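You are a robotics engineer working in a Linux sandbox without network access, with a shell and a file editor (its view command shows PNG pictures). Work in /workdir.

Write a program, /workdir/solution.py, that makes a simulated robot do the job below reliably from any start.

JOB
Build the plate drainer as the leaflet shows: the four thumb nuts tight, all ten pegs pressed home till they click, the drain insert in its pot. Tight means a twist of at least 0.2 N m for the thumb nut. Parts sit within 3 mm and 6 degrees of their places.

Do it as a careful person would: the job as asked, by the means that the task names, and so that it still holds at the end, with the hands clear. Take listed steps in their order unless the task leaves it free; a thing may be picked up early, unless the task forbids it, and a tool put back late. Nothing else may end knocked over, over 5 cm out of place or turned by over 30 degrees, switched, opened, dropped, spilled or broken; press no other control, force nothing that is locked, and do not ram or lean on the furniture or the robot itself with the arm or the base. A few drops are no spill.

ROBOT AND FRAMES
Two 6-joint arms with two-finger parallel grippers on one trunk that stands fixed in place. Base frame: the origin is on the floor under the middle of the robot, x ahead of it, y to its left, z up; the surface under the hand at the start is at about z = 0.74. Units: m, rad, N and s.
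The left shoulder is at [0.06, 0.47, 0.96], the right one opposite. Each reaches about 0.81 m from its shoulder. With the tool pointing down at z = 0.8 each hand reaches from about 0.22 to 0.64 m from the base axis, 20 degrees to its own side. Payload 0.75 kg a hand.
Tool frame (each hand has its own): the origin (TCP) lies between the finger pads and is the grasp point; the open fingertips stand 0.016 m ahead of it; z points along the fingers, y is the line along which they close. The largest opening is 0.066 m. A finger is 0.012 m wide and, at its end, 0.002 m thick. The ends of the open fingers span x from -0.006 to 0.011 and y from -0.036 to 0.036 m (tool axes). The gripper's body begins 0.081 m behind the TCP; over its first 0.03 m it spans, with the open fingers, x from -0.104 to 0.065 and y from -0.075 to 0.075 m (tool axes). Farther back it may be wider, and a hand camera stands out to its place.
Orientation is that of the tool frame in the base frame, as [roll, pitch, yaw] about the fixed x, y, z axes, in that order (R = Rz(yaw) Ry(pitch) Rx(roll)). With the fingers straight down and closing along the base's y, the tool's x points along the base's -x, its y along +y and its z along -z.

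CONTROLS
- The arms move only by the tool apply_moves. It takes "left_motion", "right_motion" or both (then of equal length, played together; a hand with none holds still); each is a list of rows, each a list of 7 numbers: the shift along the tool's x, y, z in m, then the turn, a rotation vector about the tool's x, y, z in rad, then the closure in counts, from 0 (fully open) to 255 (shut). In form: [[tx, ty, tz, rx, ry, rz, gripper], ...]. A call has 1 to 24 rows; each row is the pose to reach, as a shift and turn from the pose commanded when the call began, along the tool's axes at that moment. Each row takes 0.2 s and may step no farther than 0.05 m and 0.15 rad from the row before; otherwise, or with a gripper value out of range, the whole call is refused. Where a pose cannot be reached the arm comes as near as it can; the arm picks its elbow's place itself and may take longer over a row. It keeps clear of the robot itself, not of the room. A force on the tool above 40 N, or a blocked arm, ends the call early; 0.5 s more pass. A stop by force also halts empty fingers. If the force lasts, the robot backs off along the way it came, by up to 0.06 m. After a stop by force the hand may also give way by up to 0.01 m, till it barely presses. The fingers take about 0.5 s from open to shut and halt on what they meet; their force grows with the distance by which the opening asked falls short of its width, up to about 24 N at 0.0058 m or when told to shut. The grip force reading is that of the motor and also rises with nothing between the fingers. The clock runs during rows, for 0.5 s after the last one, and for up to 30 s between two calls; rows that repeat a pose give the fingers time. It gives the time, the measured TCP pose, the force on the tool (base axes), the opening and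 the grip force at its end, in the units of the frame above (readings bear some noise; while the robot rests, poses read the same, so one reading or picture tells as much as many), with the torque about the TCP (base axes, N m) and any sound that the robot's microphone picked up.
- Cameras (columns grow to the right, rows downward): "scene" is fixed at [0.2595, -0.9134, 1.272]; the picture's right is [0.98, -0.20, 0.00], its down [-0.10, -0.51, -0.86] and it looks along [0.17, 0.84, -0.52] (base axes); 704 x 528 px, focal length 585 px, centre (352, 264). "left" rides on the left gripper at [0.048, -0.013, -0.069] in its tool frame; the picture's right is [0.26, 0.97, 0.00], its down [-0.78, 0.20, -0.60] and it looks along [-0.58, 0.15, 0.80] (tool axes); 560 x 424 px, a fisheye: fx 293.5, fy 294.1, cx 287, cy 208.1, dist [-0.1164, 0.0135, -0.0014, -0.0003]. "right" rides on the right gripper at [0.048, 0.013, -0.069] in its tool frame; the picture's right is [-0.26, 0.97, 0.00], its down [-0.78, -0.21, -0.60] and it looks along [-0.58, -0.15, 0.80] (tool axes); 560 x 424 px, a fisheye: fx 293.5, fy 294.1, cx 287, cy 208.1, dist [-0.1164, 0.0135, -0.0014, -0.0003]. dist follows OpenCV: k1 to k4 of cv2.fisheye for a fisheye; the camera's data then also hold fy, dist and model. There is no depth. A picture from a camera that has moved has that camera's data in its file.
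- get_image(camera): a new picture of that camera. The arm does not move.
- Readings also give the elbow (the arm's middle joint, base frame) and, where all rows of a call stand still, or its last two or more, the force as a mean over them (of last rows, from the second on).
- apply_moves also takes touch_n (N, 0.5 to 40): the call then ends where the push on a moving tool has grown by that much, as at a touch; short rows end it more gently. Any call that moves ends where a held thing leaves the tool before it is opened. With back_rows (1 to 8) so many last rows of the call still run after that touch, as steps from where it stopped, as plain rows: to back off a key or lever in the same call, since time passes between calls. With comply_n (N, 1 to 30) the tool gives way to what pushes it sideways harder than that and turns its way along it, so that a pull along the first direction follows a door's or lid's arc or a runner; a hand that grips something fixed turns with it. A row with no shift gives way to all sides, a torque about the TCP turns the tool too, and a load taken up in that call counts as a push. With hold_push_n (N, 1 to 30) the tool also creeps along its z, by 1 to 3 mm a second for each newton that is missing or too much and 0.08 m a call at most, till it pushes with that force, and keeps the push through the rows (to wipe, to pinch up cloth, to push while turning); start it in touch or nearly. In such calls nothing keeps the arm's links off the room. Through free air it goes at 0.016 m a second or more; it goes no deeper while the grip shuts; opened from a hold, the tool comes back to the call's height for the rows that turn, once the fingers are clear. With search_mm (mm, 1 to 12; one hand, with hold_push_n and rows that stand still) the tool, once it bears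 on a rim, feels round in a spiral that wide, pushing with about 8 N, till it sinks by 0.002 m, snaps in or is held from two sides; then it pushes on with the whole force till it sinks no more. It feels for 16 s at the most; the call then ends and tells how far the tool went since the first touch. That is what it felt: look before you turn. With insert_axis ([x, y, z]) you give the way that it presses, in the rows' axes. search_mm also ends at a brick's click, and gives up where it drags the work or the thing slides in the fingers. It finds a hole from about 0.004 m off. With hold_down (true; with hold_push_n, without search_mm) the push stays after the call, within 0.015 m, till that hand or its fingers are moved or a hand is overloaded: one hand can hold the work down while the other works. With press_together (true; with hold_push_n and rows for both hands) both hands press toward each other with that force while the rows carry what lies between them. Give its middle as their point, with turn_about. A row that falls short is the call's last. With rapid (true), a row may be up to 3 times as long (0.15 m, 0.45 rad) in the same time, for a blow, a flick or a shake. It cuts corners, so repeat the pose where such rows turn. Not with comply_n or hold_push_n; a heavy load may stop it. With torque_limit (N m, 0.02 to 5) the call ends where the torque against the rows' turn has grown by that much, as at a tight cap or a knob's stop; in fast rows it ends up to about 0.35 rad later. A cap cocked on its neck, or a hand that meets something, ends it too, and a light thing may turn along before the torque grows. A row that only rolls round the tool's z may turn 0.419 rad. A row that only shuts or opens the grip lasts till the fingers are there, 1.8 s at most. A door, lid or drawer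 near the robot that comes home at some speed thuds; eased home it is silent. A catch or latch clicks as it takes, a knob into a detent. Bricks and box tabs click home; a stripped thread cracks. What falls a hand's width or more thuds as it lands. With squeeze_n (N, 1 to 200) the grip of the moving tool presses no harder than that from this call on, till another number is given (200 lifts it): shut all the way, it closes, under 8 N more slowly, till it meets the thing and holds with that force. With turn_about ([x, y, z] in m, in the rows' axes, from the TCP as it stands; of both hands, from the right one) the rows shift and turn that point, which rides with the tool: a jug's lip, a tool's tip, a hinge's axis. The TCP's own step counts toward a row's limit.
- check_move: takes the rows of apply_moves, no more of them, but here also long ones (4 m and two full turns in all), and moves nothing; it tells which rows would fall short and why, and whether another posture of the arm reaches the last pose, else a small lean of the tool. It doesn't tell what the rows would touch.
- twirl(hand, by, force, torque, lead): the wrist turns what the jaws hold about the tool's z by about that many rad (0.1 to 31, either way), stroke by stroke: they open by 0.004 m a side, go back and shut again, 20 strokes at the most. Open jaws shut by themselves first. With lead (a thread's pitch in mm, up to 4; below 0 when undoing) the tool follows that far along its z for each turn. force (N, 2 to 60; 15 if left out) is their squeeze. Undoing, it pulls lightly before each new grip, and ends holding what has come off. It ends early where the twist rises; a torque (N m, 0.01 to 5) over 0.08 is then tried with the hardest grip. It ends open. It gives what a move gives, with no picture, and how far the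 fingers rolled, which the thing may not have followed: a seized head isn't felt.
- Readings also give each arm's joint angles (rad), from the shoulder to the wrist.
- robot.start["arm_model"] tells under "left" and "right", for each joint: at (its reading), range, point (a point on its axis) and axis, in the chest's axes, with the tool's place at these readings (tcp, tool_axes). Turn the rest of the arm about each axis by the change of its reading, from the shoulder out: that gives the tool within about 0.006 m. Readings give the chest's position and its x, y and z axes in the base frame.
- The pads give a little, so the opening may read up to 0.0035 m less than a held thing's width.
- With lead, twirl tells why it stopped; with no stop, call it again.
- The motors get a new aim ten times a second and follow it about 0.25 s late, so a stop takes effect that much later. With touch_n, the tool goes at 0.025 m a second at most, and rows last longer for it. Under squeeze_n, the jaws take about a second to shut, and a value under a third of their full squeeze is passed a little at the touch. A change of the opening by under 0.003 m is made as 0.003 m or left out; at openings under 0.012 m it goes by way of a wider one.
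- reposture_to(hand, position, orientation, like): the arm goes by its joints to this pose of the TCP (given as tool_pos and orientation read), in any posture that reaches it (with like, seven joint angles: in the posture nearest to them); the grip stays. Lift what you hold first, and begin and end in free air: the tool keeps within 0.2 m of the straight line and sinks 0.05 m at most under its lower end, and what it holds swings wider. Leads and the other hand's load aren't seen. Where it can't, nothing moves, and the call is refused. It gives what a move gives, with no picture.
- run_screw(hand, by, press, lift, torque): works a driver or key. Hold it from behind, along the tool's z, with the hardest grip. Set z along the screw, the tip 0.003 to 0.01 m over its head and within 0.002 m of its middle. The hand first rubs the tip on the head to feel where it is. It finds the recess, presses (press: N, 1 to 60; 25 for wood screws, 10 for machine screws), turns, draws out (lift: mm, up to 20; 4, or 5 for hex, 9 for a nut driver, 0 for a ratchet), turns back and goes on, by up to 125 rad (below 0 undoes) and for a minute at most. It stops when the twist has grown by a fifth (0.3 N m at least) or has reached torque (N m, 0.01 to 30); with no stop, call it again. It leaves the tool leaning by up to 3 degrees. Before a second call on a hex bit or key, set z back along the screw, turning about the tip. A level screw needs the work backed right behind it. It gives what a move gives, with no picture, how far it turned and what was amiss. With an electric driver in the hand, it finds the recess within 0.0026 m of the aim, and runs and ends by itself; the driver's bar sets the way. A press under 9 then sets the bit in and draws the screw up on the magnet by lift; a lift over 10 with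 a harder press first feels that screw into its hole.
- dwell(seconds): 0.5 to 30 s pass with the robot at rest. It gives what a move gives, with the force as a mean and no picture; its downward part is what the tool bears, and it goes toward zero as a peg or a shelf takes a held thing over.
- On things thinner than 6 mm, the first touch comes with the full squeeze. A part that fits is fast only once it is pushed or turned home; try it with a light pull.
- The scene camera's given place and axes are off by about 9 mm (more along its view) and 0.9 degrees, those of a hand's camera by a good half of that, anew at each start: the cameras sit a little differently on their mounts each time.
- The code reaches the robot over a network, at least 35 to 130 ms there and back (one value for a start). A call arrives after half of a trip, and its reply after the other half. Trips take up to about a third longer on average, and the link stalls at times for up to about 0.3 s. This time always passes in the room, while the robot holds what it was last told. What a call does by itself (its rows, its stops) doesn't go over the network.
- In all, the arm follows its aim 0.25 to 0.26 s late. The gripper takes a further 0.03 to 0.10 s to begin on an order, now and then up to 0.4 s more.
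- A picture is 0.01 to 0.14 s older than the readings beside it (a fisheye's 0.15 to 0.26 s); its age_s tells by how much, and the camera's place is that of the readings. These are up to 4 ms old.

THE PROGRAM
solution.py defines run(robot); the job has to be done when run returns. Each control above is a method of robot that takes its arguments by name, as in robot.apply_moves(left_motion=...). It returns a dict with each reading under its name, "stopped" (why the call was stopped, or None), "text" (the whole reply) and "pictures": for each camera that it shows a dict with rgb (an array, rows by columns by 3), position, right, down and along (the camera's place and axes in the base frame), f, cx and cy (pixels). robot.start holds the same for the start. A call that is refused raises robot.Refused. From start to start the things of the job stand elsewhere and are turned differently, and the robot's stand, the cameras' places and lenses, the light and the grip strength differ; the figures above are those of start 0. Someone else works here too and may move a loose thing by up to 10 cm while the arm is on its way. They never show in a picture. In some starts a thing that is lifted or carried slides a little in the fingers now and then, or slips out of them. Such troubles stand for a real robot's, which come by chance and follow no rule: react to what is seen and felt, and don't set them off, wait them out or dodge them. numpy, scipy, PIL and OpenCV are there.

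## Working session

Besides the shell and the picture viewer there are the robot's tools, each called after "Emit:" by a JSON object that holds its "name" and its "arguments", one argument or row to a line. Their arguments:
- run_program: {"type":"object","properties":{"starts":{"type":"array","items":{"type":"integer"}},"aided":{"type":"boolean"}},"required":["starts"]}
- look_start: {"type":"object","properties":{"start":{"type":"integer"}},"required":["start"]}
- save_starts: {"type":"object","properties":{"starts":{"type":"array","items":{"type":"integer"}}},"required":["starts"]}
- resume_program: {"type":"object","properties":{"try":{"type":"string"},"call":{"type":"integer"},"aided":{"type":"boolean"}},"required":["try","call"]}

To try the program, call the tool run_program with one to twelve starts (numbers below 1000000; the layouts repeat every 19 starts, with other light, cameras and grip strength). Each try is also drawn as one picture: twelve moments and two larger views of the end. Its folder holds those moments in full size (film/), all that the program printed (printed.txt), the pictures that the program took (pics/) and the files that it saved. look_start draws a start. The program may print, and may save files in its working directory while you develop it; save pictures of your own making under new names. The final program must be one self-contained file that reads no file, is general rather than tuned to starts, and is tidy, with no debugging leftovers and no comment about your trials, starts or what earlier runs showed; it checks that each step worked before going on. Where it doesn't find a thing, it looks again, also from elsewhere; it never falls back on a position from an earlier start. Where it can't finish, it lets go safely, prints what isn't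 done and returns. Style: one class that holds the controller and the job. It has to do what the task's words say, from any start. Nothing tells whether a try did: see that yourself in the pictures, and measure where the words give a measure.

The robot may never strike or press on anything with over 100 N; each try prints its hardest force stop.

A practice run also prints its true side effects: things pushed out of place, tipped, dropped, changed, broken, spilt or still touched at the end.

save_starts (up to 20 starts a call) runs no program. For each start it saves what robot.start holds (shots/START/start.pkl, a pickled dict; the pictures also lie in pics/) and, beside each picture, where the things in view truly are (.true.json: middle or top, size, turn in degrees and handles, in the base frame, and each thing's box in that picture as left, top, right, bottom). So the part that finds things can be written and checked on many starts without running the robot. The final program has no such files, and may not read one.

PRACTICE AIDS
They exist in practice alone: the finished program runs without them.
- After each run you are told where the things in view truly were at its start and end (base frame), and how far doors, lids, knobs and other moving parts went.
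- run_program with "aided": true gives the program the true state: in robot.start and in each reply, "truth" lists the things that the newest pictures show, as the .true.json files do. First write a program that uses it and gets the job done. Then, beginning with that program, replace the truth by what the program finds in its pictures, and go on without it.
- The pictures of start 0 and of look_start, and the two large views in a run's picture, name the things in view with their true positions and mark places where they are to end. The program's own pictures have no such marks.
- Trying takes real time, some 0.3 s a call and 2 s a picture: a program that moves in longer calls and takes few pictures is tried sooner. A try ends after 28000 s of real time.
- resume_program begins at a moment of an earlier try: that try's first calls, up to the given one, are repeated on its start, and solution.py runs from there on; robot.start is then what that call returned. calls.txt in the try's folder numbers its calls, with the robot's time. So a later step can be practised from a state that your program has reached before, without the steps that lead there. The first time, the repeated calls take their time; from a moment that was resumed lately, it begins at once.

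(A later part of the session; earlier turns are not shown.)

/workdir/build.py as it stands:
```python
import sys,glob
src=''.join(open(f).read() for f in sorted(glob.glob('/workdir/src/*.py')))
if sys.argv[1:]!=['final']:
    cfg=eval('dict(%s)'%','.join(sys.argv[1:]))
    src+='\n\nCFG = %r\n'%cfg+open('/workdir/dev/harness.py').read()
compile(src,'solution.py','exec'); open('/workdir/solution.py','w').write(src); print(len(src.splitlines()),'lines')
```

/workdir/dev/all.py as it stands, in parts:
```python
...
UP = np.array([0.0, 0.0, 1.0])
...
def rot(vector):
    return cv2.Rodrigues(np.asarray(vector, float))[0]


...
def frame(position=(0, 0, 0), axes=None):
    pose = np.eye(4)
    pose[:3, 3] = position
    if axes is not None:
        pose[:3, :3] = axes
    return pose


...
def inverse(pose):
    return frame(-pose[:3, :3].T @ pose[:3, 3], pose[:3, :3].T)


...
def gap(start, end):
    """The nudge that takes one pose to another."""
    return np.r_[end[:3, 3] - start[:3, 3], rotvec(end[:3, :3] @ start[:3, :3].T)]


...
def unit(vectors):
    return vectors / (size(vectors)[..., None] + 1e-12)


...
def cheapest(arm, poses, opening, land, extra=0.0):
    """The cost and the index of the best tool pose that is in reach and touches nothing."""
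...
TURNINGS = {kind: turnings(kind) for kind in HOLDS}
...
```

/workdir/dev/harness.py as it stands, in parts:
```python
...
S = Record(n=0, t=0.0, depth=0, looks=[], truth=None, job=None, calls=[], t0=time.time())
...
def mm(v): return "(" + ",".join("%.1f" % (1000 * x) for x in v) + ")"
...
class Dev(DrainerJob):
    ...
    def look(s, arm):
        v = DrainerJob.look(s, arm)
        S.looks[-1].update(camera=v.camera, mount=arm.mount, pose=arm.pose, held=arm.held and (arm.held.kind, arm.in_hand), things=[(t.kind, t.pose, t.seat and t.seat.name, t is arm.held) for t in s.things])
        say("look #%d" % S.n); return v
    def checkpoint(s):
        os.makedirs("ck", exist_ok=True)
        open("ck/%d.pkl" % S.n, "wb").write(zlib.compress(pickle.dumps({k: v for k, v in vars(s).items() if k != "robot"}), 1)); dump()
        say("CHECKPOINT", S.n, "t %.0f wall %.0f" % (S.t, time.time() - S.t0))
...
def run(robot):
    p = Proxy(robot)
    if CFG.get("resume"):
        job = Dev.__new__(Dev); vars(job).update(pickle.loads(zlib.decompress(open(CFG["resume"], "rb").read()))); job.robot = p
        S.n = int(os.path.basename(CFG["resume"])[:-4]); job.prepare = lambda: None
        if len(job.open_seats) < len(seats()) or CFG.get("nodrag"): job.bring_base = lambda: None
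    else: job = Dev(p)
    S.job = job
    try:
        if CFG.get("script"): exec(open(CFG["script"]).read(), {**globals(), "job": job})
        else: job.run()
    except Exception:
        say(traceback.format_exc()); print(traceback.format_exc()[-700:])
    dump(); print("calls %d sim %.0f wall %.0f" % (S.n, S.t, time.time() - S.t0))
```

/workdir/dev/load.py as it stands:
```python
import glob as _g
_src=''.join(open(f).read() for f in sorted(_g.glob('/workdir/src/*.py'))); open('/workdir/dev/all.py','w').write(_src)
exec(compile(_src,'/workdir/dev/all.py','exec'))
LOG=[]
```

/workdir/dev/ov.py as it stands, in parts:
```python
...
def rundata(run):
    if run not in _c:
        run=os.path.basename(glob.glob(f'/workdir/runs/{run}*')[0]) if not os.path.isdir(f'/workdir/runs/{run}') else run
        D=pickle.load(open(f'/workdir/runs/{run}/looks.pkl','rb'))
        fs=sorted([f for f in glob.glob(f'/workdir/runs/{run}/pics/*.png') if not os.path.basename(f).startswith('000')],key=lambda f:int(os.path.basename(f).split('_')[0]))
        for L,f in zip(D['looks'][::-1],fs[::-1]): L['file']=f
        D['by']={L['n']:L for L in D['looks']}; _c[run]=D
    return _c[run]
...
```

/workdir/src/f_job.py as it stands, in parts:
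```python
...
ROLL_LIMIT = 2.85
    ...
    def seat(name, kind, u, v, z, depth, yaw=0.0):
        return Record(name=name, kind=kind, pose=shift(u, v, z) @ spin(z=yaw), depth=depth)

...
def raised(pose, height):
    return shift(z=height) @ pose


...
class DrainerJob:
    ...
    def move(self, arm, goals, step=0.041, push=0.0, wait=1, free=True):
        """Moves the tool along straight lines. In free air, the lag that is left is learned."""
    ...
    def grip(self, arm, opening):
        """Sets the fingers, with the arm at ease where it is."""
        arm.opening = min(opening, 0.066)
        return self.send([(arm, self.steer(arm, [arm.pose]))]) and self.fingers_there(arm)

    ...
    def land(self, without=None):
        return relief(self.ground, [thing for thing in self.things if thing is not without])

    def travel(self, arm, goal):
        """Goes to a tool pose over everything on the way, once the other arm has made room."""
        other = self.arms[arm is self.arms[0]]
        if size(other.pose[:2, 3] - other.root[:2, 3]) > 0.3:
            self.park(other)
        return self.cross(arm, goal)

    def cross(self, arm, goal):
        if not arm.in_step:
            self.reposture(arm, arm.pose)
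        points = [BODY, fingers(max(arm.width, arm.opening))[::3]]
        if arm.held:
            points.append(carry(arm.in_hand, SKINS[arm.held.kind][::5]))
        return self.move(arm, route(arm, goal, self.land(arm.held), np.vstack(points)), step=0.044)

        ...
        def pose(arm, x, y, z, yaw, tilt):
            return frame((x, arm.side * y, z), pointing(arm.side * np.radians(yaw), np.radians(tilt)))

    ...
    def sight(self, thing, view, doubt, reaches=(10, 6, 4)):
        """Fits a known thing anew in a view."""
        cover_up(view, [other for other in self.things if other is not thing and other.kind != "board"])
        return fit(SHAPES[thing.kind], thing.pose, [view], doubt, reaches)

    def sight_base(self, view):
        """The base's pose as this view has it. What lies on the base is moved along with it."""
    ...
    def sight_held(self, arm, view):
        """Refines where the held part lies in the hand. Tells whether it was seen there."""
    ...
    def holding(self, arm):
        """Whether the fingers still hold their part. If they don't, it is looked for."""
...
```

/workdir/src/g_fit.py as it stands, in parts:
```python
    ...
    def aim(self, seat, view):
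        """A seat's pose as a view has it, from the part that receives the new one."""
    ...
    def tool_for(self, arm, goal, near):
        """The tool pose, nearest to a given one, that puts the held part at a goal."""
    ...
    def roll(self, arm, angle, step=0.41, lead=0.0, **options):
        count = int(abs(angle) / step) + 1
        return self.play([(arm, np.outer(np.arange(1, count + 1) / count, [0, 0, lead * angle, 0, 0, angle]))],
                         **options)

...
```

```bash
cd /workdir; cat > dev/lg <<'EOF'
#!/bin/bash
# lg RUN FROMPATTERN [lines] : compact log
awk -v p="$2" '$0~p{f=1} f' /workdir/runs/$1/log.txt | grep -v -e '^ *<' -e '- holding.*True' -e '> travel' -e '> let_go' -e '> feel_round' -e '^ *look #' -e '- aim' | sed 's/^ *//; s/ app / /; s/ q5=/ q/; s/, /,/g' | cut -c1-${4:-150} | head -${3:-60}
EOF
chmod +x dev/lg; dev/lg 021_start26 '> install left bearer' 75
```

```text
> install left bearer
> pick bearer@(549.6,212.6,755.7) l0 left a-0.26 r0.0 o44 c3.4
#95 139.8 R16 (290.1,-420.1,1021.3) s0.352 q0.20 F[6,2,2] Tz0.04 w37.7
#96 143.2 L14 (549.0,213.8,812.7) s0.505 q-0.44 F[-1,1,3] Tz-0.02 w66.0
- sight_loose bearer@(549.6,212.6,755.7) l0 = True [1 fits s0.75 n141 d(-0.6,0.5,0.4) r(4.6,-8.2,0.3)]
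#98 144.2 L2 (549.2,213.4,803.1) s0.503 q-0.45 F[2,-1,3] Tz0.01 w43.9
#99 145.6 L4 (549.0,213.6,771.9) s0.502 q-0.46 F[0,0,4] Tz0.03 w43.9
#100 146.9 L1 (548.6,213.8,771.8) s0.502 q-0.46 F[-4,2,0] Tz-0.01 w24.8
#101 148.5 L5 (547.6,213.8,792.1) s0.504 q-0.45 F[1,-1,-5] Tz-0.01 w24.8
CHECKPOINT 101 t 148 wall 259
> fit_in left left bearer
#102 151.1 L10 (378.9,92.3,819.0) s0.468 q-1.14 F[-1,2,0] Tz0.03 w24.8
- sight_held left = True [1 fits s0.74 n149 d(0.7,-0.2,-2.4) r(7.5,16.6,-1.8)]
- sight_base  = (379.8,-16.2,740.3)l0 [1 fits s0.80 n85 d(-1.1,-0.5,0.3) r(-1.5,0.7,1.3)]
#104 152.2 L2 (380.3,126.2,814.3) s0.440 q-1.15 F[5,-8,-4] Tz0.05 w24.8
- sight_held left = True [1 fits s0.76 n150 d(0.3,0.0,1.3) r(-2.6,-0.8,1.1)]
- sight_base  = (380.4,-16.2,740.1)l0 [1 fits s0.96 n13 d(0.6,0.0,0.1) r(-0.1,-0.1,2.4)]
> enter left left bearer (380.8,125.4,769.1)l15
#106 153.6 L4 (383.0,123.8,811.9) s0.438 q-1.17 F[0,0,10] Tz0.00 w24.8
#107 156.8 L13 (383.2,123.0,811.7) s0.438 q-1.16 F[0,2,8] Tz0.08 w24.8
#108 157.7 L2 (383.2,123.0,811.7) s0.438 q-1.16 F[0,1,10] Tz0.06 w24.8
#109 160.9 L13 (383.7,122.7,811.4) s0.438 q-1.16 F[2,1,7] Tz-0.01 w24.8
#110 161.9 L2 (383.6,122.8,811.3) s0.438 q-1.17 F[1,1,10] Tz-0.02 w24.8
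#111 163.0 L3 (381.4,124.8,818.6) s0.441 q-1.15 F[1,1,-6] Tz0.03 w24.8
- sight_held left = True [1 fits s0.75 n148 d(-0.2,0.1,-0.4) r(-0.9,14.6,-3.1)]
- sight_base  = (381.5,-16.1,740.1)l0 [1 fits s0.87 n20 d(1.1,0.1,0.1) r(-0.2,-0.2,3.9)]
> enter left left bearer (381.1,125.4,768.7)l16
#113 164.6 L5 (383.1,123.4,811.0) s0.438 q-1.19 F[0,0,10] Tz0.03 w24.8
#114 167.8 L13 (384.2,121.9,811.1) s0.438 q-1.19 F[2,0,8] Tz0.11 w24.8
#115 168.8 L2 (384.1,122.0,811.0) s0.437 q-1.19 F[0,3,10] Tz0.10 w24.8
#116 171.9 L13 (385.3,121.6,810.6) s0.437 q-1.19 F[4,-3,8] Tz0.01 w24.8
#117 172.9 L2 (385.2,121.7,810.6) s0.437 q-1.19 F[4,-3,10] Tz0.02 w24.8
#118 174.2 L4 (381.5,124.2,817.7) s0.439 q-1.17 F[2,-2,-6] Tz-0.01 w24.8
- sight_held left = True [1 fits s0.72 n150 d(-0.1,0.0,-0.6) r(0.3,19.4,1.6)]
- sight_base  = (381.5,-16.4,740.1)l0 [1 fits s0.88 n20 d(0.0,-0.3,0.1) r(-0.1,-0.1,0.7)]
> enter left left bearer (380.8,125.1,768.0)l17
#120 175.9 L5 (382.3,123.2,810.6) s0.435 q-1.22 F[1,-2,9] Tz-0.01 w24.8
#121 179.1 L13 (383.6,122.0,810.3) s0.435 q-1.23 F[0,1,9] Tz-0.03 w24.8
#122 180.0 L2 (383.6,122.0,810.3) s0.435 q-1.23 F[-1,0,11] Tz0.03 w24.8
#123 183.4 L13 (384.2,121.1,809.9) s0.435 q-1.23 F[1,-1,7] Tz-0.05 w24.8
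#124 184.4 L2 (384.2,121.1,809.9) s0.435 q-1.23 F[1,-1,10] Tz-0.08 w24.8
#125 185.8 L4 (380.7,123.6,817.0) s0.436 q-1.20 F[0,0,-5] Tz-0.02 w24.8
- sight_held left = True [1 fits s0.75 n150 d(-0.2,-0.0,-0.7) r(0.4,13.1,-1.2)]
- sight_base  = (380.9,-16.1,739.8)l0 [1 fits s0.83 n21 d(-0.6,0.3,-0.2) r(0.2,0.2,-1.7)]
> enter left left bearer (380.3,125.4,767.0)l18
#127 187.4 L5 (382.0,123.8,809.8) s0.434 q-1.24 F[0,0,10] Tz-0.01 w24.8
#128 190.6 L13 (383.0,122.3,809.7) s0.432 q-1.25 F[1,1,7] Tz-0.01 w24.8
#129 191.5 L2 (382.9,122.4,809.6) s0.433 q-1.26 F[0,0,10] Tz-0.01 w24.8
#130 194.7 L13 (383.6,121.1,809.1) s0.433 q-1.24 F[2,-1,8] Tz0.00 w24.8
#131 195.7 L2 (383.6,121.1,809.1) s0.433 q-1.24 F[1,-2,11] Tz0.02 w24.8
#132 196.8 L3 (378.4,127.5,814.5) s0.433 q-1.22 F[4,-4,-5] Tz0.03 w24.8
- sight_held left = True [1 fits s0.74 n150 d(-0.3,0.1,-0.4) r(1.8,10.7,-1.2)]
- sight_base  = (380.8,-16.1,740.0)l0 [1 fits s0.96 n15 d(-0.1,-0.0,-0.0) r(-0.0,0.0,0.3)]
> enter left left bearer (379.9,125.4,766.7)l19
#134 198.4 L5 (381.2,123.6,809.0) s0.431 q-1.26 F[1,1,9] Tz0.06 w24.8
#135 201.6 L13 (382.5,122.3,808.9) s0.432 q-1.26 F[0,0,10] Tz0.01 w24.8
#136 202.6 L2 (382.5,122.3,808.9) s0.431 q-1.26 F[0,0,11] Tz-0.00 w24.8
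#137 205.7 L13 (383.7,121.5,808.9) s0.431 q-1.27 F[3,-1,7] Tz-0.02 w24.8
#138 206.7 L2 (383.7,121.5,808.8) s0.431 q-1.27 F[1,-2,10] Tz-0.03 w24.8
#139 207.8 L3 (379.9,125.3,815.2) s0.433 q-1.23 F[0,1,-6] Tz0.01 w24.8
- sight_held left = True [1 fits s0.75 n152 d(-0.0,-0.0,-0.7) r(0.3,9.9,-0.2)]
- sight_base  = (380.7,-15.2,739.8)l0 [1 fits s0.91 n18 d(-0.0,0.9,-0.2) r(0.2,0.3,0.9)]
> enter left left bearer (379.8,126.3,765.9)l19
#141 209.5 L5 (381.2,124.6,808.7) s0.429 q-1.28 F[-1,0,8] Tz0.00 w24.8
#142 212.6 L13 (382.1,123.6,808.5) s0.429 q-1.28 F[0,0,10] Tz-0.01 w24.8
#143 213.6 L2 (382.1,123.6,808.5) s0.430 q-1.28 F[1,0,10] Tz-0.02 w24.8
#144 216.8 L13 (383.6,122.3,808.3) s0.430 q-1.29 F[1,1,7] Tz0.05 w24.8
#145 217.7 L2 (383.6,122.3,808.2) s0.430 q-1.29 F[1,-1,10] Tz-0.04 w24.8
#146 218.9 L3 (380.2,125.1,815.5) s0.431 q-1.26 F[2,-2,-6] Tz0.04 w24.8
- sight_held left = True [1 fits s0.74 n151 d(-0.1,0.0,-0.5) r(-2.6,15.3,2.0)]
- sight_base  = (382.5,-16.0,740.4)l0 [1 fits s0.91 n20 d(1.7,-0.8,0.4) r(-0.4,-0.5,3.2)]
> enter left left bearer (380.9,125.5,765.9)l20
#148 220.5 L5 (381.7,123.6,808.1) s0.429 q-1.32 F[1,-1,8] Tz-0.01 w24.8
#149 223.7 L13 (383.2,122.0,807.8) s0.428 q-1.31 F[-1,3,8] Tz0.06 w24.8
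#150 224.6 L2 (383.2,122.0,807.8) s0.428 q-1.31 F[-1,2,7] Tz0.11 w24.8
```

```bash
cd /workdir && dev/lg 021_start19 '> install far right nut' 70 200
```

```text
> install far right nut
> pick nut@(391.9,-485.8,747.0) l0 right a0.00 r0.0 o44 c1.9
#146 211.6 L17 (291.1,420.5,1023.3) s0.353 q-0.18 F[7,-2,1] Tz0.06 w40.5
#147 214.3 R10 (394.4,-488.5,806.4) s0.345 q-0.48 F[3,0,4] Tz0.01 w66.0
- sight_loose nut@(391.9,-485.8,747.0) l0 = True [1 fits s0.69 n84 d(-0.4,0.1,1.0) r(-0.7,0.6,-0.8)]
#149 215.4 R2 (392.9,-487.9,795.9) s0.342 q-0.50 F[1,-1,4] Tz0.01 w43.9
#150 216.8 R4 (392.1,-486.7,763.5) s0.339 q-0.52 F[2,-1,3] Tz-0.05 w43.9
#151 218.1 R1 (393.0,-487.6,763.4) s0.340 q-0.53 F[3,0,1] Tz0.01 w24.2
#152 219.7 R5 (393.6,-487.1,787.1) s0.341 q-0.51 F[-1,0,-5] Tz0.06 w24.2
CHECKPOINT 152 t 220 wall 378
> fit_in right far right nut
#153 223.7 R17 (422.8,-83.0,818.0) s0.535 q0.08 F[-2,-3,2] Tz0.03 w24.2
- sight_held right = True [1 fits s0.65 n91 d(-1.0,0.4,-0.8) r(-1.6,-17.8,-0.9)]
- sight_base  = (376.6,-18.9,740.4)l0 [1 fits s0.85 n174 d(-1.8,-2.9,0.4) r(-1.5,0.2,5.0)]
> enter right far right nut (422.0,-85.6,802.3)l0
#155 225.4 R5 (422.6,-85.8,809.0) s0.530 q0.08 F[-3,-2,12] Tz0.08 w24.2
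#156 228.6 R13 (422.6,-85.8,808.8) s0.530 q0.08 F[1,2,14] Tz0.04 w24.2
#157 229.6 R2 (422.7,-85.8,808.8) s0.530 q0.08 F[1,3,13] Tz0.00 w24.2
#158 232.8 R13 (423.1,-85.5,807.9) s0.530 q0.08 F[-9,-8,6] Tz0.05 w24.2
#159 233.8 R2 (423.1,-85.5,807.8) s0.530 q0.08 F[-10,-8,8] Tz0.05 w24.2
> screw right (422.0,-85.6,802.3)l0
#160 235.8 R7 (423.1,-85.2,807.0) s0.530 q2.83 F[4,5,15] Tz-0.06 w24.2
#161 237.2 R1 (423.5,-86.0,805.9) s0.530 q2.83 F[-4,-3,-1] Tz-0.01 w36.1
#162 240.7 R14 (423.4,-85.8,806.8) s0.530 q-2.84 F[0,0,0] Tz0.05 w36.1
#163 242.0 R1 (423.4,-85.6,806.9) s0.530 q-2.84 F[-3,-3,-1] Tz0.04 w24.8
#164 245.3 R14 (423.7,-84.9,806.3) s0.530 q2.84 F[-2,0,0] Tz-0.07 w24.2
#165 246.7 R1 (423.6,-84.9,806.8) s0.531 q2.85 F[-6,-7,-1] Tz-0.01 w36.1
#166 250.0 R14 (423.6,-85.2,806.6) s0.530 q-2.84 F[0,1,-1] Tz-0.03 w36.1
#167 251.3 R1 (423.7,-85.9,806.8) s0.530 q-2.85 F[-4,-5,0] Tz0.00 w25.3
#168 254.8 R14 (423.1,-85.1,806.2) s0.530 q2.84 F[-7,-7,0] Tz-0.11 w24.2
#169 256.1 R1 (423.2,-85.4,806.5) s0.530 q2.85 F[2,2,-1] Tz0.07 w36.1
#170 259.4 R14 (423.5,-84.3,806.7) s0.530 q-2.84 F[0,2,0] Tz-0.00 w36.1
#171 260.8 R1 (424.9,-85.4,806.6) s0.531 q-2.85 F[-3,-4,1] Tz-0.08 w24.6
#172 264.1 R14 (424.3,-83.7,805.9) s0.530 q2.85 F[-4,-3,0] Tz-0.05 w24.2
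#173 265.5 R1 (424.4,-83.5,806.2) s0.531 q2.86 F[-6,-6,0] Tz0.01 w36.1
#174 268.9 R14 (424.5,-83.0,805.4) s0.530 q-2.85 F[1,1,0] Tz0.01 w36.1
#175 269.9 R1 (425.8,-84.3,805.3) s0.530 q-2.85 F[-8,-9,-1] Tz-0.08 w24.2
#176 273.5 R14 (425.2,-82.4,805.2) s0.530 q2.84 F[-2,-3,0] Tz-0.05 w24.2
#177 274.3 R1 (425.2,-82.3,805.6) s0.530 q2.85 F[-6,-7,0] Tz0.00 w36.1
#178 277.7 R14 (425.1,-82.0,805.8) s0.530 q-2.85 F[-3,-3,0] Tz0.01 w36.1
#179 279.0 R1 (426.4,-83.7,805.8) s0.530 q-2.85 F[1,0,0] Tz-0.06 w24.4
#180 282.5 R14 (425.5,-82.3,805.5) s0.530 q2.84 F[-2,-2,0] Tz-0.06 w23.9
#181 283.8 R1 (425.6,-81.9,806.1) s0.531 q2.85 F[-5,-6,-1] Tz0.00 w36.1
#182 287.2 R14 (426.0,-81.7,805.8) s0.531 q-2.84 F[1,2,-1] Tz-0.05 w36.1
#183 287.9 R1 (427.7,-83.3,805.8) s0.531 q-2.85 F[-7,-8,0] Tz-0.03 w25.3
#184 291.4 R14 (426.2,-81.1,805.5) s0.531 q2.84 F[5,5,3] Tz0.00 w24.6
#185 292.7 R1 (426.0,-80.9,805.6) s0.531 q2.85 F[-2,-2,0] Tz-0.01 w35.7
#186 296.3 R14 (426.9,-80.7,805.5) s0.531 q-2.84 F[-4,-4,-1] Tz-0.04 w35.7
#187 297.1 R1 (427.5,-81.8,805.6) s0.531 q-2.85 F[-7,-8,0] Tz-0.02 w24.2
#188 300.5 R14 (427.0,-79.8,805.6) s0.531 q2.84 F[1,2,0] Tz-0.02 w24.2
#189 301.8 R1 (427.3,-80.1,805.7) s0.531 q2.85 F[0,0,0] Tz0.04 w36.1
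#190 305.4 R14 (426.9,-80.0,804.2) s0.530 q-2.85 F[0,1,-1] Tz-0.01 w36.1
#191 306.7 R1 (428.1,-81.2,804.0) s0.530 q-2.86 F[-2,-2,0] Tz-0.01 w24.6
#192 309.7 R14 (430.9,-85.8,804.3) s0.530 q0.04 F[-2,-1,5] Tz-0.01 w0.0 STOP stopped in row 8 (right hand): the held thing left the tool; the commanded pose is now the measured one
#193 311.0 R1 (437.4,-91.6,805.7) s0.531 q0.04 F[-4,-8,-3] Tz-0.06 w37.5
#194 312.6 R5 (439.4,-88.4,861.3) s0.536 q0.04 F[0,0,-7] Tz0.02 w38.0
#195 313.4 rep R0 (439.2,-88.1,861.7) s0.537 q0.04 F[-3,-4,0] Tz0.02 w38.0
> confirm right nut@(421.7,-85.3,787.5) l0 far right nut
- sight_base  = (381.4,-12.3,741.4)l0 [3 fits s0.50 n179 d(4.8,6.6,1.4) r(-1.2,1.6,26.0)]
> find_again nut@(428.3,-77.5,788.4) l0
> search nut [ 0.4283 -0.0775  0.7884]
#197 317.5 R15 (426.1,-76.3,896.6) s0.516 q1.55 F[6,8,-1] Tz-0.05 w66.0
#199 321.2 R15 (428.9,-79.7,897.0) s0.516 q0.04 F[1,2,-3] Tz0.04 w66.0
#201 325.0 R15 (427.7,-76.6,898.8) s0.517 q-1.46 F[4,3,-3] Tz0.04 w66.0
> pick nut@(428.8,-62.1,787.6) l0 right a0.00 r0.0 o44 c0.5
#203 330.3 R15 (427.6,-62.2,841.3) s0.556 q0.10 F[3,3,3] Tz-0.03 w66.0
- sight_loose nut@(428.8,-62.1,787.6) l0 = True [1 fits s0.67 n87 d(-0.8,-0.1,1.5) r(-0.6,0.1,-0.7)]
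#205 331.4 R2 (427.2,-62.0,831.7) s0.555 q0.10 F[2,4,4] Tz0.02 w43.0
#206 332.9 R4 (427.5,-61.8,800.8) s0.552 q0.10 F[2,3,3] Tz0.01 w43.0
#207 333.7 R1 (427.7,-62.3,799.7) s0.552 q0.10 F[-6,-6,-6] Tz0.03 w26.0
```

```bash
cd /workdir && grep -n "look #" runs/021_start26/log.txt | tail -14 | head -6 | tr '\n' ' '; ./py dev/ov.py 021_start26 94 103 105 112
```

```text
98:    look #80 112:    look #86 117:    look #88 133:      look #94 146:    look #97 160:    look #103 
```

View /workdir/v/s.png

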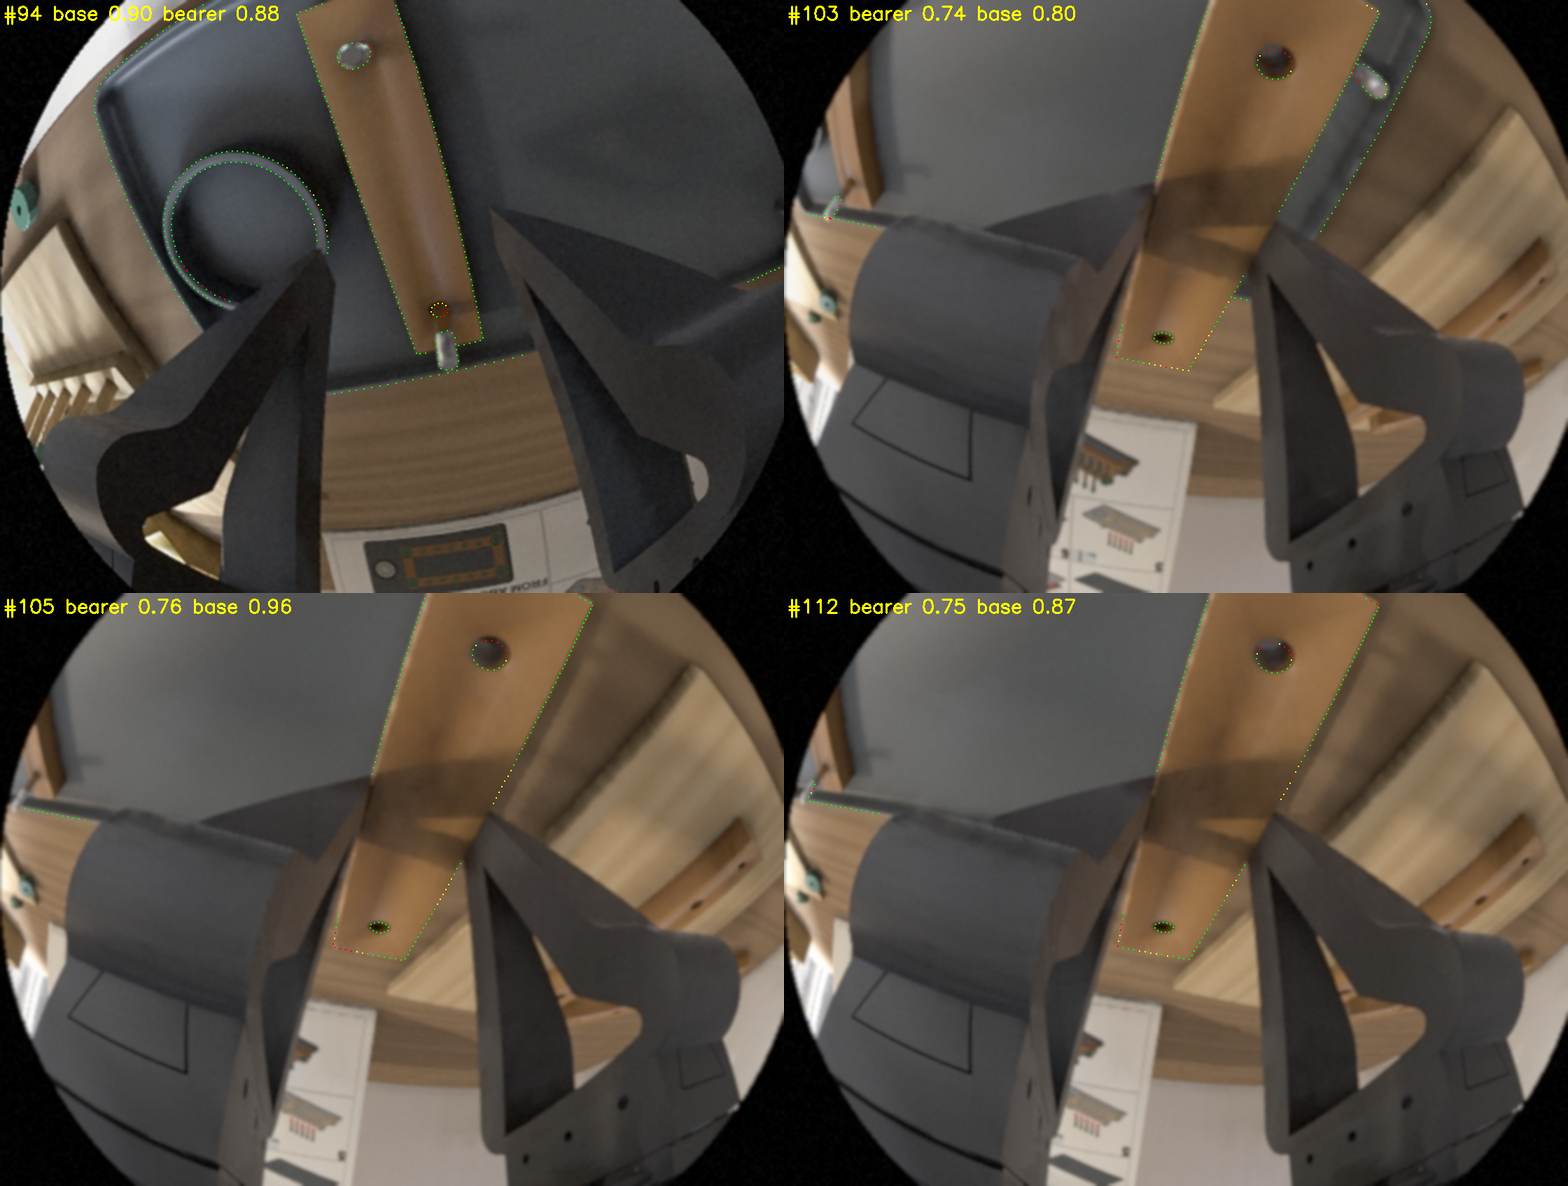

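```bash
cd /workdir && mkdir -p ex && cat > ex/peck.py <<'EOF'
arm=next(a for a in job.arms if a.held); seat=job.open_seats[0]; thing=arm.held; kind=seat.kind
goal=job.base.pose@seat.pose; tools=goal@TURNINGS[kind]@inverse(arm.in_hand)
cost,index=cheapest(arm,tools,arm.hold.width+.002,job.land(thing)); tool=job.tool_for(arm,goal,tools[index])
inward=goal[:3,1]*np.sign(goal[:3,1]@(job.base.pose[:3,3]-goal[:3,3]))
rng=np.random.default_rng(1)
for rep in range(4):
    job.travel(arm,frame(.035*inward)@raised(tool,seat.depth+.015)); v=job.look(arm); job.sight_held(arm,v); job.sight_base(v)
    tool=job.tool_for(arm,job.base.pose@seat.pose,tool); mouth=raised(tool,seat.depth)
    out=unit((mouth[:3,3]-arm.root[:3,3])*[1,1,0]); tan=np.cross(UP,out); B=np.array([out,tan,UP])
    job.move(arm,[raised(mouth,.008)])
    def err(): g=gap(mouth,arm.pose); return mm(B@g[:3])+' r'+mm(g[3:])
    for k in range(8):
        mode=k%4
        if mode in(0,1):
            start=frame(-.0015*out*mode)@mouth
            job.move(arm,[raised(start,.006),raised(start,.001),raised(frame(.001*out*mode)@start,-.004)],step=.003,free=False); e0=''
        else:
            start=frame(-.0015*out*(mode-2))@mouth
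            job.move(arm,[raised(start,.007),raised(start,.0025)],step=.004); e0=err()
            miss=(start[:3,3]-arm.pose[:3,3])*[1,1,0]
            job.move(arm,[raised(start,.0005),raised(frame(.001*out*(mode-2))@start,-.004)],step=.003,free=False)
        print(rep,mode,e0,'->',err(),'IN' if arm.pose[2,3]<mouth[2,3]-.002 else '')
        job.move(arm,[raised(arm.pose,mouth[2,3]+.005-arm.pose[2,3])],step=.004,free=False)
EOF
python3 build.py "resume='/workdir/runs/021_start26/ck/101.pkl'" "script='/workdir/ex/peck.py'"; sed -i 's/exec(open(CFG\["script"\]).read(), {\*\*globals(), "job": job})/exec(open(CFG["script"]).read(), {**globals(), "job": job})/' dev/harness.py
```

```text
1717 lines
```

Emit:
{"name": "resume_program", "arguments": {
  "try": "021_start26",
  "call": 101,
  "aided": true
}}

```text
start 26: the program ran to its end; ended at 273 s after 92 calls; force stops 0; side effects: drainer bearer1 is still touched; picture: runs/022_start26/film.png
truly, at the start (base frame, m): drainer base middle [0.534, -0.034, 0.764], turned -91.0 degrees; short bearer middle [0.339, 0.007, 0.748], turned 137.0 degrees; peg rail middle [0.485, 0.282, 0.759], turned -11.0 degrees; short bearer middle [0.551, 0.204, 0.758], turned -11.0 degrees; peg rail middle [0.549, 0.414, 0.756], turned 113.0 degrees; cutlery pot middle [0.354, -0.526, 0.78], turned 93.0 degrees; drain insert middle [0.452, -0.506, 0.79], turned 30.0 degrees; thumb nut middle [0.304, -0.284, 0.747], turned 81.0 degrees; thumb nut middle [0.293, -0.365, 0.747], turned 138.0 degrees; thumb nut middle [0.649, -0.321, 0.751], turned 2.0 degrees; thumb nut middle [0.593, -0.243, 0.749], turned -9.0 degrees; plate peg middle [0.425, -0.279, 0.792], turned -90.0 degrees; plate peg middle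 [0.425, -0.317, 0.792], turned -90.0 degrees; plate peg middle [0.425, -0.355, 0.792], turned -90.0 degrees; plate peg middle [0.425, -0.393, 0.792], turned -90.0 degrees; plate peg middle [0.425, -0.431, 0.792], turned -90.0 degrees
truly, at the end (base frame, m): drainer base middle [0.379, -0.019, 0.764], turned -90.0 degrees; short bearer middle [0.378, -0.085, 0.754], turned 180.0 degrees; peg rail middle [0.485, 0.282, 0.759], turned -11.0 degrees; short bearer middle [0.379, 0.123, 0.801], turned 0.0 degrees; peg rail middle [0.549, 0.414, 0.756], turned 113.0 degrees; cutlery pot middle [0.354, -0.526, 0.78], turned 93.0 degrees; drain insert middle [0.452, -0.506, 0.79], turned 30.0 degrees; thumb nut middle [0.304, -0.284, 0.747], turned 81.0 degrees; thumb nut middle [0.293, -0.365, 0.747], turned 138.0 degrees; thumb nut middle [0.649, -0.321, 0.751], turned 2.0 degrees; thumb nut middle [0.593, -0.243, 0.749], turned -9.0 degrees; plate peg middle [0.425, -0.279, 0.792], turned -90.0 degrees; plate peg middle [0.425, -0.317, 0.792], turned -90.0 degrees; plate peg middle [0.425, -0.355, 0.792], turned -90.0 degrees; plate peg middle [0.425, -0.393, 0.792], turned -90.0 degrees; plate peg middle [0.425, -0.431, 0.792], turned -90.0 degrees
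0 0  -> (1.0,0.8,1.9) r(-2.3,-8.1,-0.1) 
0 1  -> (-1.2,2.1,-3.4) r(2.2,1.2,2.3) IN
0 2 (0.6,-0.8,3.3) r(-3.7,3.4,0.6) -> (2.4,-0.7,1.9) r(-9.3,-3.9,-3.1) 
0 3 (-1.4,0.2,2.3) r(3.1,1.4,-1.4) -> (2.4,-0.4,2.2) r(-8.3,-5.8,-4.8) 
0 0  -> (2.6,-0.0,2.0) r(-11.9,-10.0,-6.0) 
0 1  -> (2.1,-0.5,2.0) r(-8.2,-8.0,-4.8) 
0 2 (-0.3,0.4,2.6) r(-2.6,-0.7,-1.1) -> (2.4,-0.5,2.0) r(-9.8,-11.5,0.6) 
0 3 (-1.8,-0.4,1.9) r(-1.8,2.5,-4.8) -> (1.6,0.4,2.1) r(-4.2,-8.3,3.4) 
1 0  -> (0.2,-0.2,-2.9) r(-2.1,-0.2,-0.8) IN
1 1  -> (-0.3,-0.4,-2.0) r(-2.0,-2.4,-0.8) 
1 2 (0.7,0.0,5.1) r(-2.1,-4.1,-0.8) -> (-0.2,-0.0,-3.6) r(0.8,-0.3,1.1) IN
1 3 (-2.9,0.6,2.2) r(4.5,-0.0,-0.7) -> (0.1,-0.3,-2.8) r(-0.2,-0.3,0.8) IN
1 0  -> (-0.4,-0.1,-4.4) r(-0.2,1.7,2.8) IN
1 1  -> (0.1,0.0,-3.2) r(2.8,-2.4,1.7) IN
1 2 (-0.8,-0.1,2.8) r(0.5,3.2,-0.9) -> (0.6,0.2,-3.5) r(-0.1,-2.4,0.8) IN
1 3 (-1.3,-0.7,3.3) r(0.7,-0.2,1.1) -> (0.7,0.1,-3.3) r(-2.0,-2.4,0.2) IN
2 0  -> (-0.8,0.1,-4.2) r(2.1,1.5,-3.4) IN
2 1  -> (-0.1,0.4,-3.4) r(0.5,-2.8,1.0) IN
2 2 (0.3,-0.0,3.1) r(-2.6,-1.4,-2.9) -> (-1.0,0.4,-4.2) r(4.1,1.4,1.2) IN
2 3 (-1.6,-0.5,3.1) r(-3.5,-0.7,1.8) -> (-0.9,0.3,-4.5) r(4.1,1.3,2.2) IN
2 0  -> (1.2,0.1,0.4) r(-4.3,-5.6,-5.5) 
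2 1  -> (-0.4,-0.5,-4.6) r(-0.5,-1.0,2.7) IN
2 2 (0.6,-0.5,2.7) r(-2.5,-2.5,-2.9) -> (-0.6,-0.2,-3.7) r(-0.6,-0.8,-0.3) IN
2 3 (-1.0,-0.7,2.9) r(-2.6,1.4,2.2) -> (-0.3,-0.1,-4.5) r(2.2,1.3,2.6) IN
3 0  -> (-0.1,-0.1,-4.3) r(-1.8,1.2,0.8) IN
3 1  -> (0.3,0.0,-3.4) r(0.2,-0.9,1.5) IN
3 2 (-0.2,-0.1,1.9) r(-1.9,1.4,0.9) -> (-1.1,0.3,-4.2) r(8.7,1.3,3.2) IN
3 3 (-3.4,0.2,1.2) r(6.4,6.0,-5.4) -> (-1.0,0.9,-3.9) r(1.1,-1.0,3.8) IN
3 0  -> (-0.2,0.3,-3.9) r(-1.8,-0.9,0.8) IN
3 1  -> (-1.1,0.0,-4.1) r(2.0,1.2,0.1) IN
3 2 (-0.4,-0.2,3.4) r(-3.7,-0.9,4.3) -> (-0.3,0.4,-4.0) r(3.3,-5.2,4.4) IN
3 3 (-1.5,0.2,3.2) r(-2.0,1.6,-3.2) -> (-1.6,0.1,-4.7) r(4.8,3.3,3.0) IN
calls 193 sim 273 wall 385
```

```bash
cd /workdir && grep -e sight_ -e 'look #' runs/022_start26/log.txt; sed -n 1,22p runs/022_start26/log.txt | grep '#'; ./py - <<'EOF'
from ov import *
for run,ns in (('021_start26',(94,103,105,112,119,126)),('022_start26',None)):
    D=rundata(run)
    for L in D['looks']:
        if ns and L['n'] not in ns: continue
        tb=[t for t in L['truth'] if t['name']=='drainer base']; br=[t for t in L['truth'] if t['name']=='short bearer' and t['centre'][2]>.77]
        held=L['held'] and L['pose']@L['held'][1]
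        print(L['n'],tb and (tb[0]['centre'],tb[0]['yaw']),br and (br[0]['centre'],br[0]['yaw']),[ (f['kind'],((L['pose']@f['pose']) if f['kind']!='base' else f['pose'])[:3,3]*1000) for f in L['fits']])
EOF
```

```text
look #103
- sight_held left = True [1 fits s0.74 n149 d(0.7,-0.2,-2.4) r(7.5,16.0,-1.9)]
- sight_base  = (379.9,-16.3,740.5)l0 [1 fits s0.78 n87 d(-0.9,-0.6,0.5) r(-0.9,0.0,0.7)]
look #126
- sight_held left = True [1 fits s0.75 n148 d(0.3,0.0,1.1) r(-1.5,13.4,1.2)]
- sight_base  = (380.1,-13.3,740.6)l0 [1 fits s0.86 n90 d(0.2,3.0,0.6) r(-1.6,0.5,0.4)]
look #149
- sight_held left = True [1 fits s0.75 n148 d(0.0,-0.0,0.0) r(-1.0,4.1,1.0)]
- sight_base  = (379.9,-13.5,740.4)l0 [1 fits s0.84 n89 d(-0.2,-0.1,0.4) r(-1.0,0.3,3.9)]
look #172
- sight_held left = True [1 fits s0.75 n150 d(-0.0,0.0,-0.0) r(-0.4,5.5,0.1)]
- sight_base  = (379.3,-13.1,740.5)l0 [1 fits s0.85 n91 d(-0.7,0.3,0.5) r(-2.2,0.4,3.3)]
  #102 151.1 app L10 (379.5,92.9,818.6) s0.467 q5=-1.14 F[2, -3, 1] Tz-0.05 w24.8
look #103
#104 152.2 app L2 (381.1,125.5,814.8) s0.441 q5=-1.15 F[5, -9, -4] Tz-0.01 w24.8
#105 153.9 app L6 (382.1,125.1,811.5) s0.439 q5=-1.16 F[-3, 4, 11] Tz0.03 w24.8
#106 154.9 app L2 (381.6,125.9,812.8) s0.439 q5=-1.16 F[2, -4, -5] Tz-0.03 w24.8
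#107 156.8 app L7 (381.5,127.6,806.3) s0.438 q5=-1.16 F[-4, 9, 3] Tz0.00 w24.8
#108 158.2 app L4 (381.2,127.9,812.5) s0.439 q5=-1.15 F[0, 1, -6] Tz0.02 w24.8
#109 159.8 app L5 (380.6,124.3,812.9) s0.440 q5=-1.15 F[0, 1, 2] Tz-0.05 w24.8
#110 161.1 app L4 (381.9,123.1,811.6) s0.439 q5=-1.16 F[0, -1, 11] Tz-0.01 w24.8
#111 162.1 app L2 (381.4,124.2,812.2) s0.439 q5=-1.15 F[1, -1, -4] Tz0.05 w24.8
#112 163.7 app L5 (380.0,126.5,812.0) s0.438 q5=-1.15 F[1, -1, 6] Tz-0.02 w24.8
#113 165.0 app L4 (382.1,123.3,811.9) s0.439 q5=-1.16 F[-5, 8, 6] Tz0.07 w24.8
#114 166.0 app L2 (381.9,123.8,812.2) s0.440 q5=-1.15 F[4, -4, -5] Tz-0.01 w24.8
#115 167.9 app L7 (382.6,123.4,811.6) s0.438 q5=-1.16 F[1, -1, 14] Tz0.01 w24.8
#116 168.9 app L2 (381.5,124.4,812.3) s0.439 q5=-1.16 F[2, -3, -6] Tz0.04 w24.8
#117 170.8 app L7 (381.9,123.4,811.7) s0.439 q5=-1.16 F[-4, 8, 6] Tz0.04 w24.8
#118 171.8 app L2 (381.3,124.3,813.2) s0.439 q5=-1.16 F[4, -4, -5] Tz0.04 w24.8
#119 173.2 app L4 (381.0,125.8,812.2) s0.438 q5=-1.15 F[0, -3, 4] Tz-0.02 w24.8
94 ([0.38, -0.023, 0.764], -91.0) [] [('base', array([380.87, -15.69, 740.71])), ('bearer', array([   7.05, -156.16,   52.4 ]))]
103 ([0.38, -0.023, 0.764], -91.0) ([0.379, 0.086, 0.804], -1.0) [('bearer', array([377.87,  92.27, 805.4 ])), ('base', array([379.81, -16.18, 740.31]))]
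105 ([0.38, -0.02, 0.764], -91.0) ([0.381, 0.12, 0.799], -1.0) [('bearer', array([379.48, 126.23, 799.28])), ('base', array([380.38, -16.18, 740.08]))]
112 ([0.38, -0.02, 0.764], -91.0) ([0.382, 0.119, 0.804], -1.0) [('bearer', array([380.77, 124.76, 804.07])), ('base', array([381.5 , -16.07, 740.13]))]
119 ([0.38, -0.02, 0.764], -91.0) ([0.383, 0.118, 0.804], -1.0) [('bearer', array([380.99, 124.14, 803.78])), ('base', array([381.54, -16.36, 740.07]))]
126 ([0.38, -0.02, 0.764], -91.0) ([0.382, 0.117, 0.804], -1.0) [('bearer', array([380.48, 123.61, 803.86])), ('base', array([380.9 , -16.08, 739.85]))]
103 ([0.38, -0.023, 0.764], -91.0) ([0.38, 0.086, 0.804], -1.0) [('bearer', array([378.58,  92.75, 804.99])), ('base', array([379.93, -16.3 , 740.54]))]
126 ([0.38, -0.02, 0.764], -91.0) ([0.381, 0.082, 0.811], -1.0) [('bearer', array([379.83,  88.53, 811.35])), ('base', array([380.1 , -13.32, 740.63]))]
149 ([0.38, -0.02, 0.764], -91.0) ([0.381, 0.085, 0.811], -1.0) [('bearer', array([379.99,  91.38, 811.05])), ('base', array([379.94, -13.45, 740.37]))]
172 ([0.379, -0.019, 0.764], -91.0) ([0.381, 0.086, 0.81], -1.0) [('bearer', array([379.76,  91.8 , 810.25])), ('base', array([379.25, -13.14, 740.49]))]
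```

```bash
cd /workdir && cat > ex/nut.py <<'EOF'
arm=next(a for a in job.arms if a.held); seat=job.open_seats[0]; thing=arm.held; kind=seat.kind
goal=job.base.pose@seat.pose; tools=goal@TURNINGS[kind]@inverse(arm.in_hand)
cost,index=cheapest(arm,tools,arm.hold.width+.002,job.land(thing)); tool=job.tool_for(arm,goal,tools[index])
job.travel(arm,raised(tool,.03))
def relook():
    global tool,goal
    v=job.look(arm); job.sight_held(arm,v); goal=job.aim(seat,v); tool=job.tool_for(arm,goal,tool)
job.move(arm,[raised(tool,.016)],step=.006); relook()
out=unit((tool[:3,3]-arm.root[:3,3])*[1,1,0]); tan=np.cross(UP,out); B=np.array([out,tan,UP])
def err(): g=gap(tool,arm.pose); return mm(B@g[:3])+' r'+mm(g[3:])
for off in (4,-4,3,-3,2,-2,1,-1,0,0):
    start=frame(off*.001*tan)@tool
    job.move(arm,[raised(start,.015),raised(start,.010),raised(start,.004)],step=.003,free=False)
    print(off,err())
    if off or 1:
        job.move(arm,[raised(arm.pose,tool[2,3]+.016-arm.pose[2,3])],step=.004,free=False); print('   up',err())
    if off in(-3,-1): relook()
job.move(arm,[raised(tool,.015),raised(tool,.010),raised(tool,.004)],step=.003,free=False); print('on',err())
def tz(): return np.dot(S.calls[-1][3][arm.name+'_ft_torque'],arm.pose[:3,2])
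def at(z,roll):
    # command for the tool on the stud's axis with the wrist at a roll
    p=frame((*goal[:2,3],z),arm.pose[:3,:3]); p=frame(p[:3,3],rot(np.cross(p[:3,2],-UP))@p[:3,:3])
    return p
job.roll(arm,ROLL_LIMIT-arm.joints[5],lead=.00015); print('first',err(),tz())
arm.held=None; dz=tool[2,3]-goal[2,3]
for k in range(9):
    job.grip(arm,.036); job.roll(arm,-ROLL_LIMIT-arm.joints[5])
    v=job.look(arm); base=job.sight_base(v); goal=base@seat.pose
    thing.pose=frame((*goal[:2,3],thing.pose[2,3]-.0009)); r=job.sight(thing,v,[.001,.001,.001,.01,.01,.01]); thing.pose=r.pose
    print(k,'nut rel goal',mm(r.pose[:3,3]-goal[:3,3]),'s%.2f'%r.score,'base',mm(base[:3,3]),[t['centre'] for t in S.truth if t['name']=='thumb nut' and t['centre'][2]>.78])
    arm.opening=0; job.move(arm,[at(r.pose[2,3]+dz,0)],free=False); print('   grip',err(),'w%.1f'%(arm.width*1000))
    if r.pose[2,3]-goal[2,3]>.0022:
        ok=job.roll(arm,ROLL_LIMIT-arm.joints[5],lead=.00015,torque_limit=.2); print('   fast',ok,err(),'%.2f q %.2f'%(tz(),arm.joints[5]))
        if not ok: break
    else:
        o=[]
        for j in range(18):
            job.roll(arm,.3,step=.16,lead=.00015); o.append('%.2f:%.2f'%(arm.joints[5],tz()))
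            if tz()<-.4: break
        print('   slow',' '.join(o),err())
        if tz()<-.4: break
job.checkpoint()
for j in range(8):
    job.roll(arm,.1,step=.06); print('more %.3f %.2f'%(arm.joints[5],tz()),job.heard)
EOF
python3 build.py "resume='/workdir/runs/021_start19/ck/152.pkl'" "script='/workdir/ex/nut.py'"
```

```text
1717 lines
```

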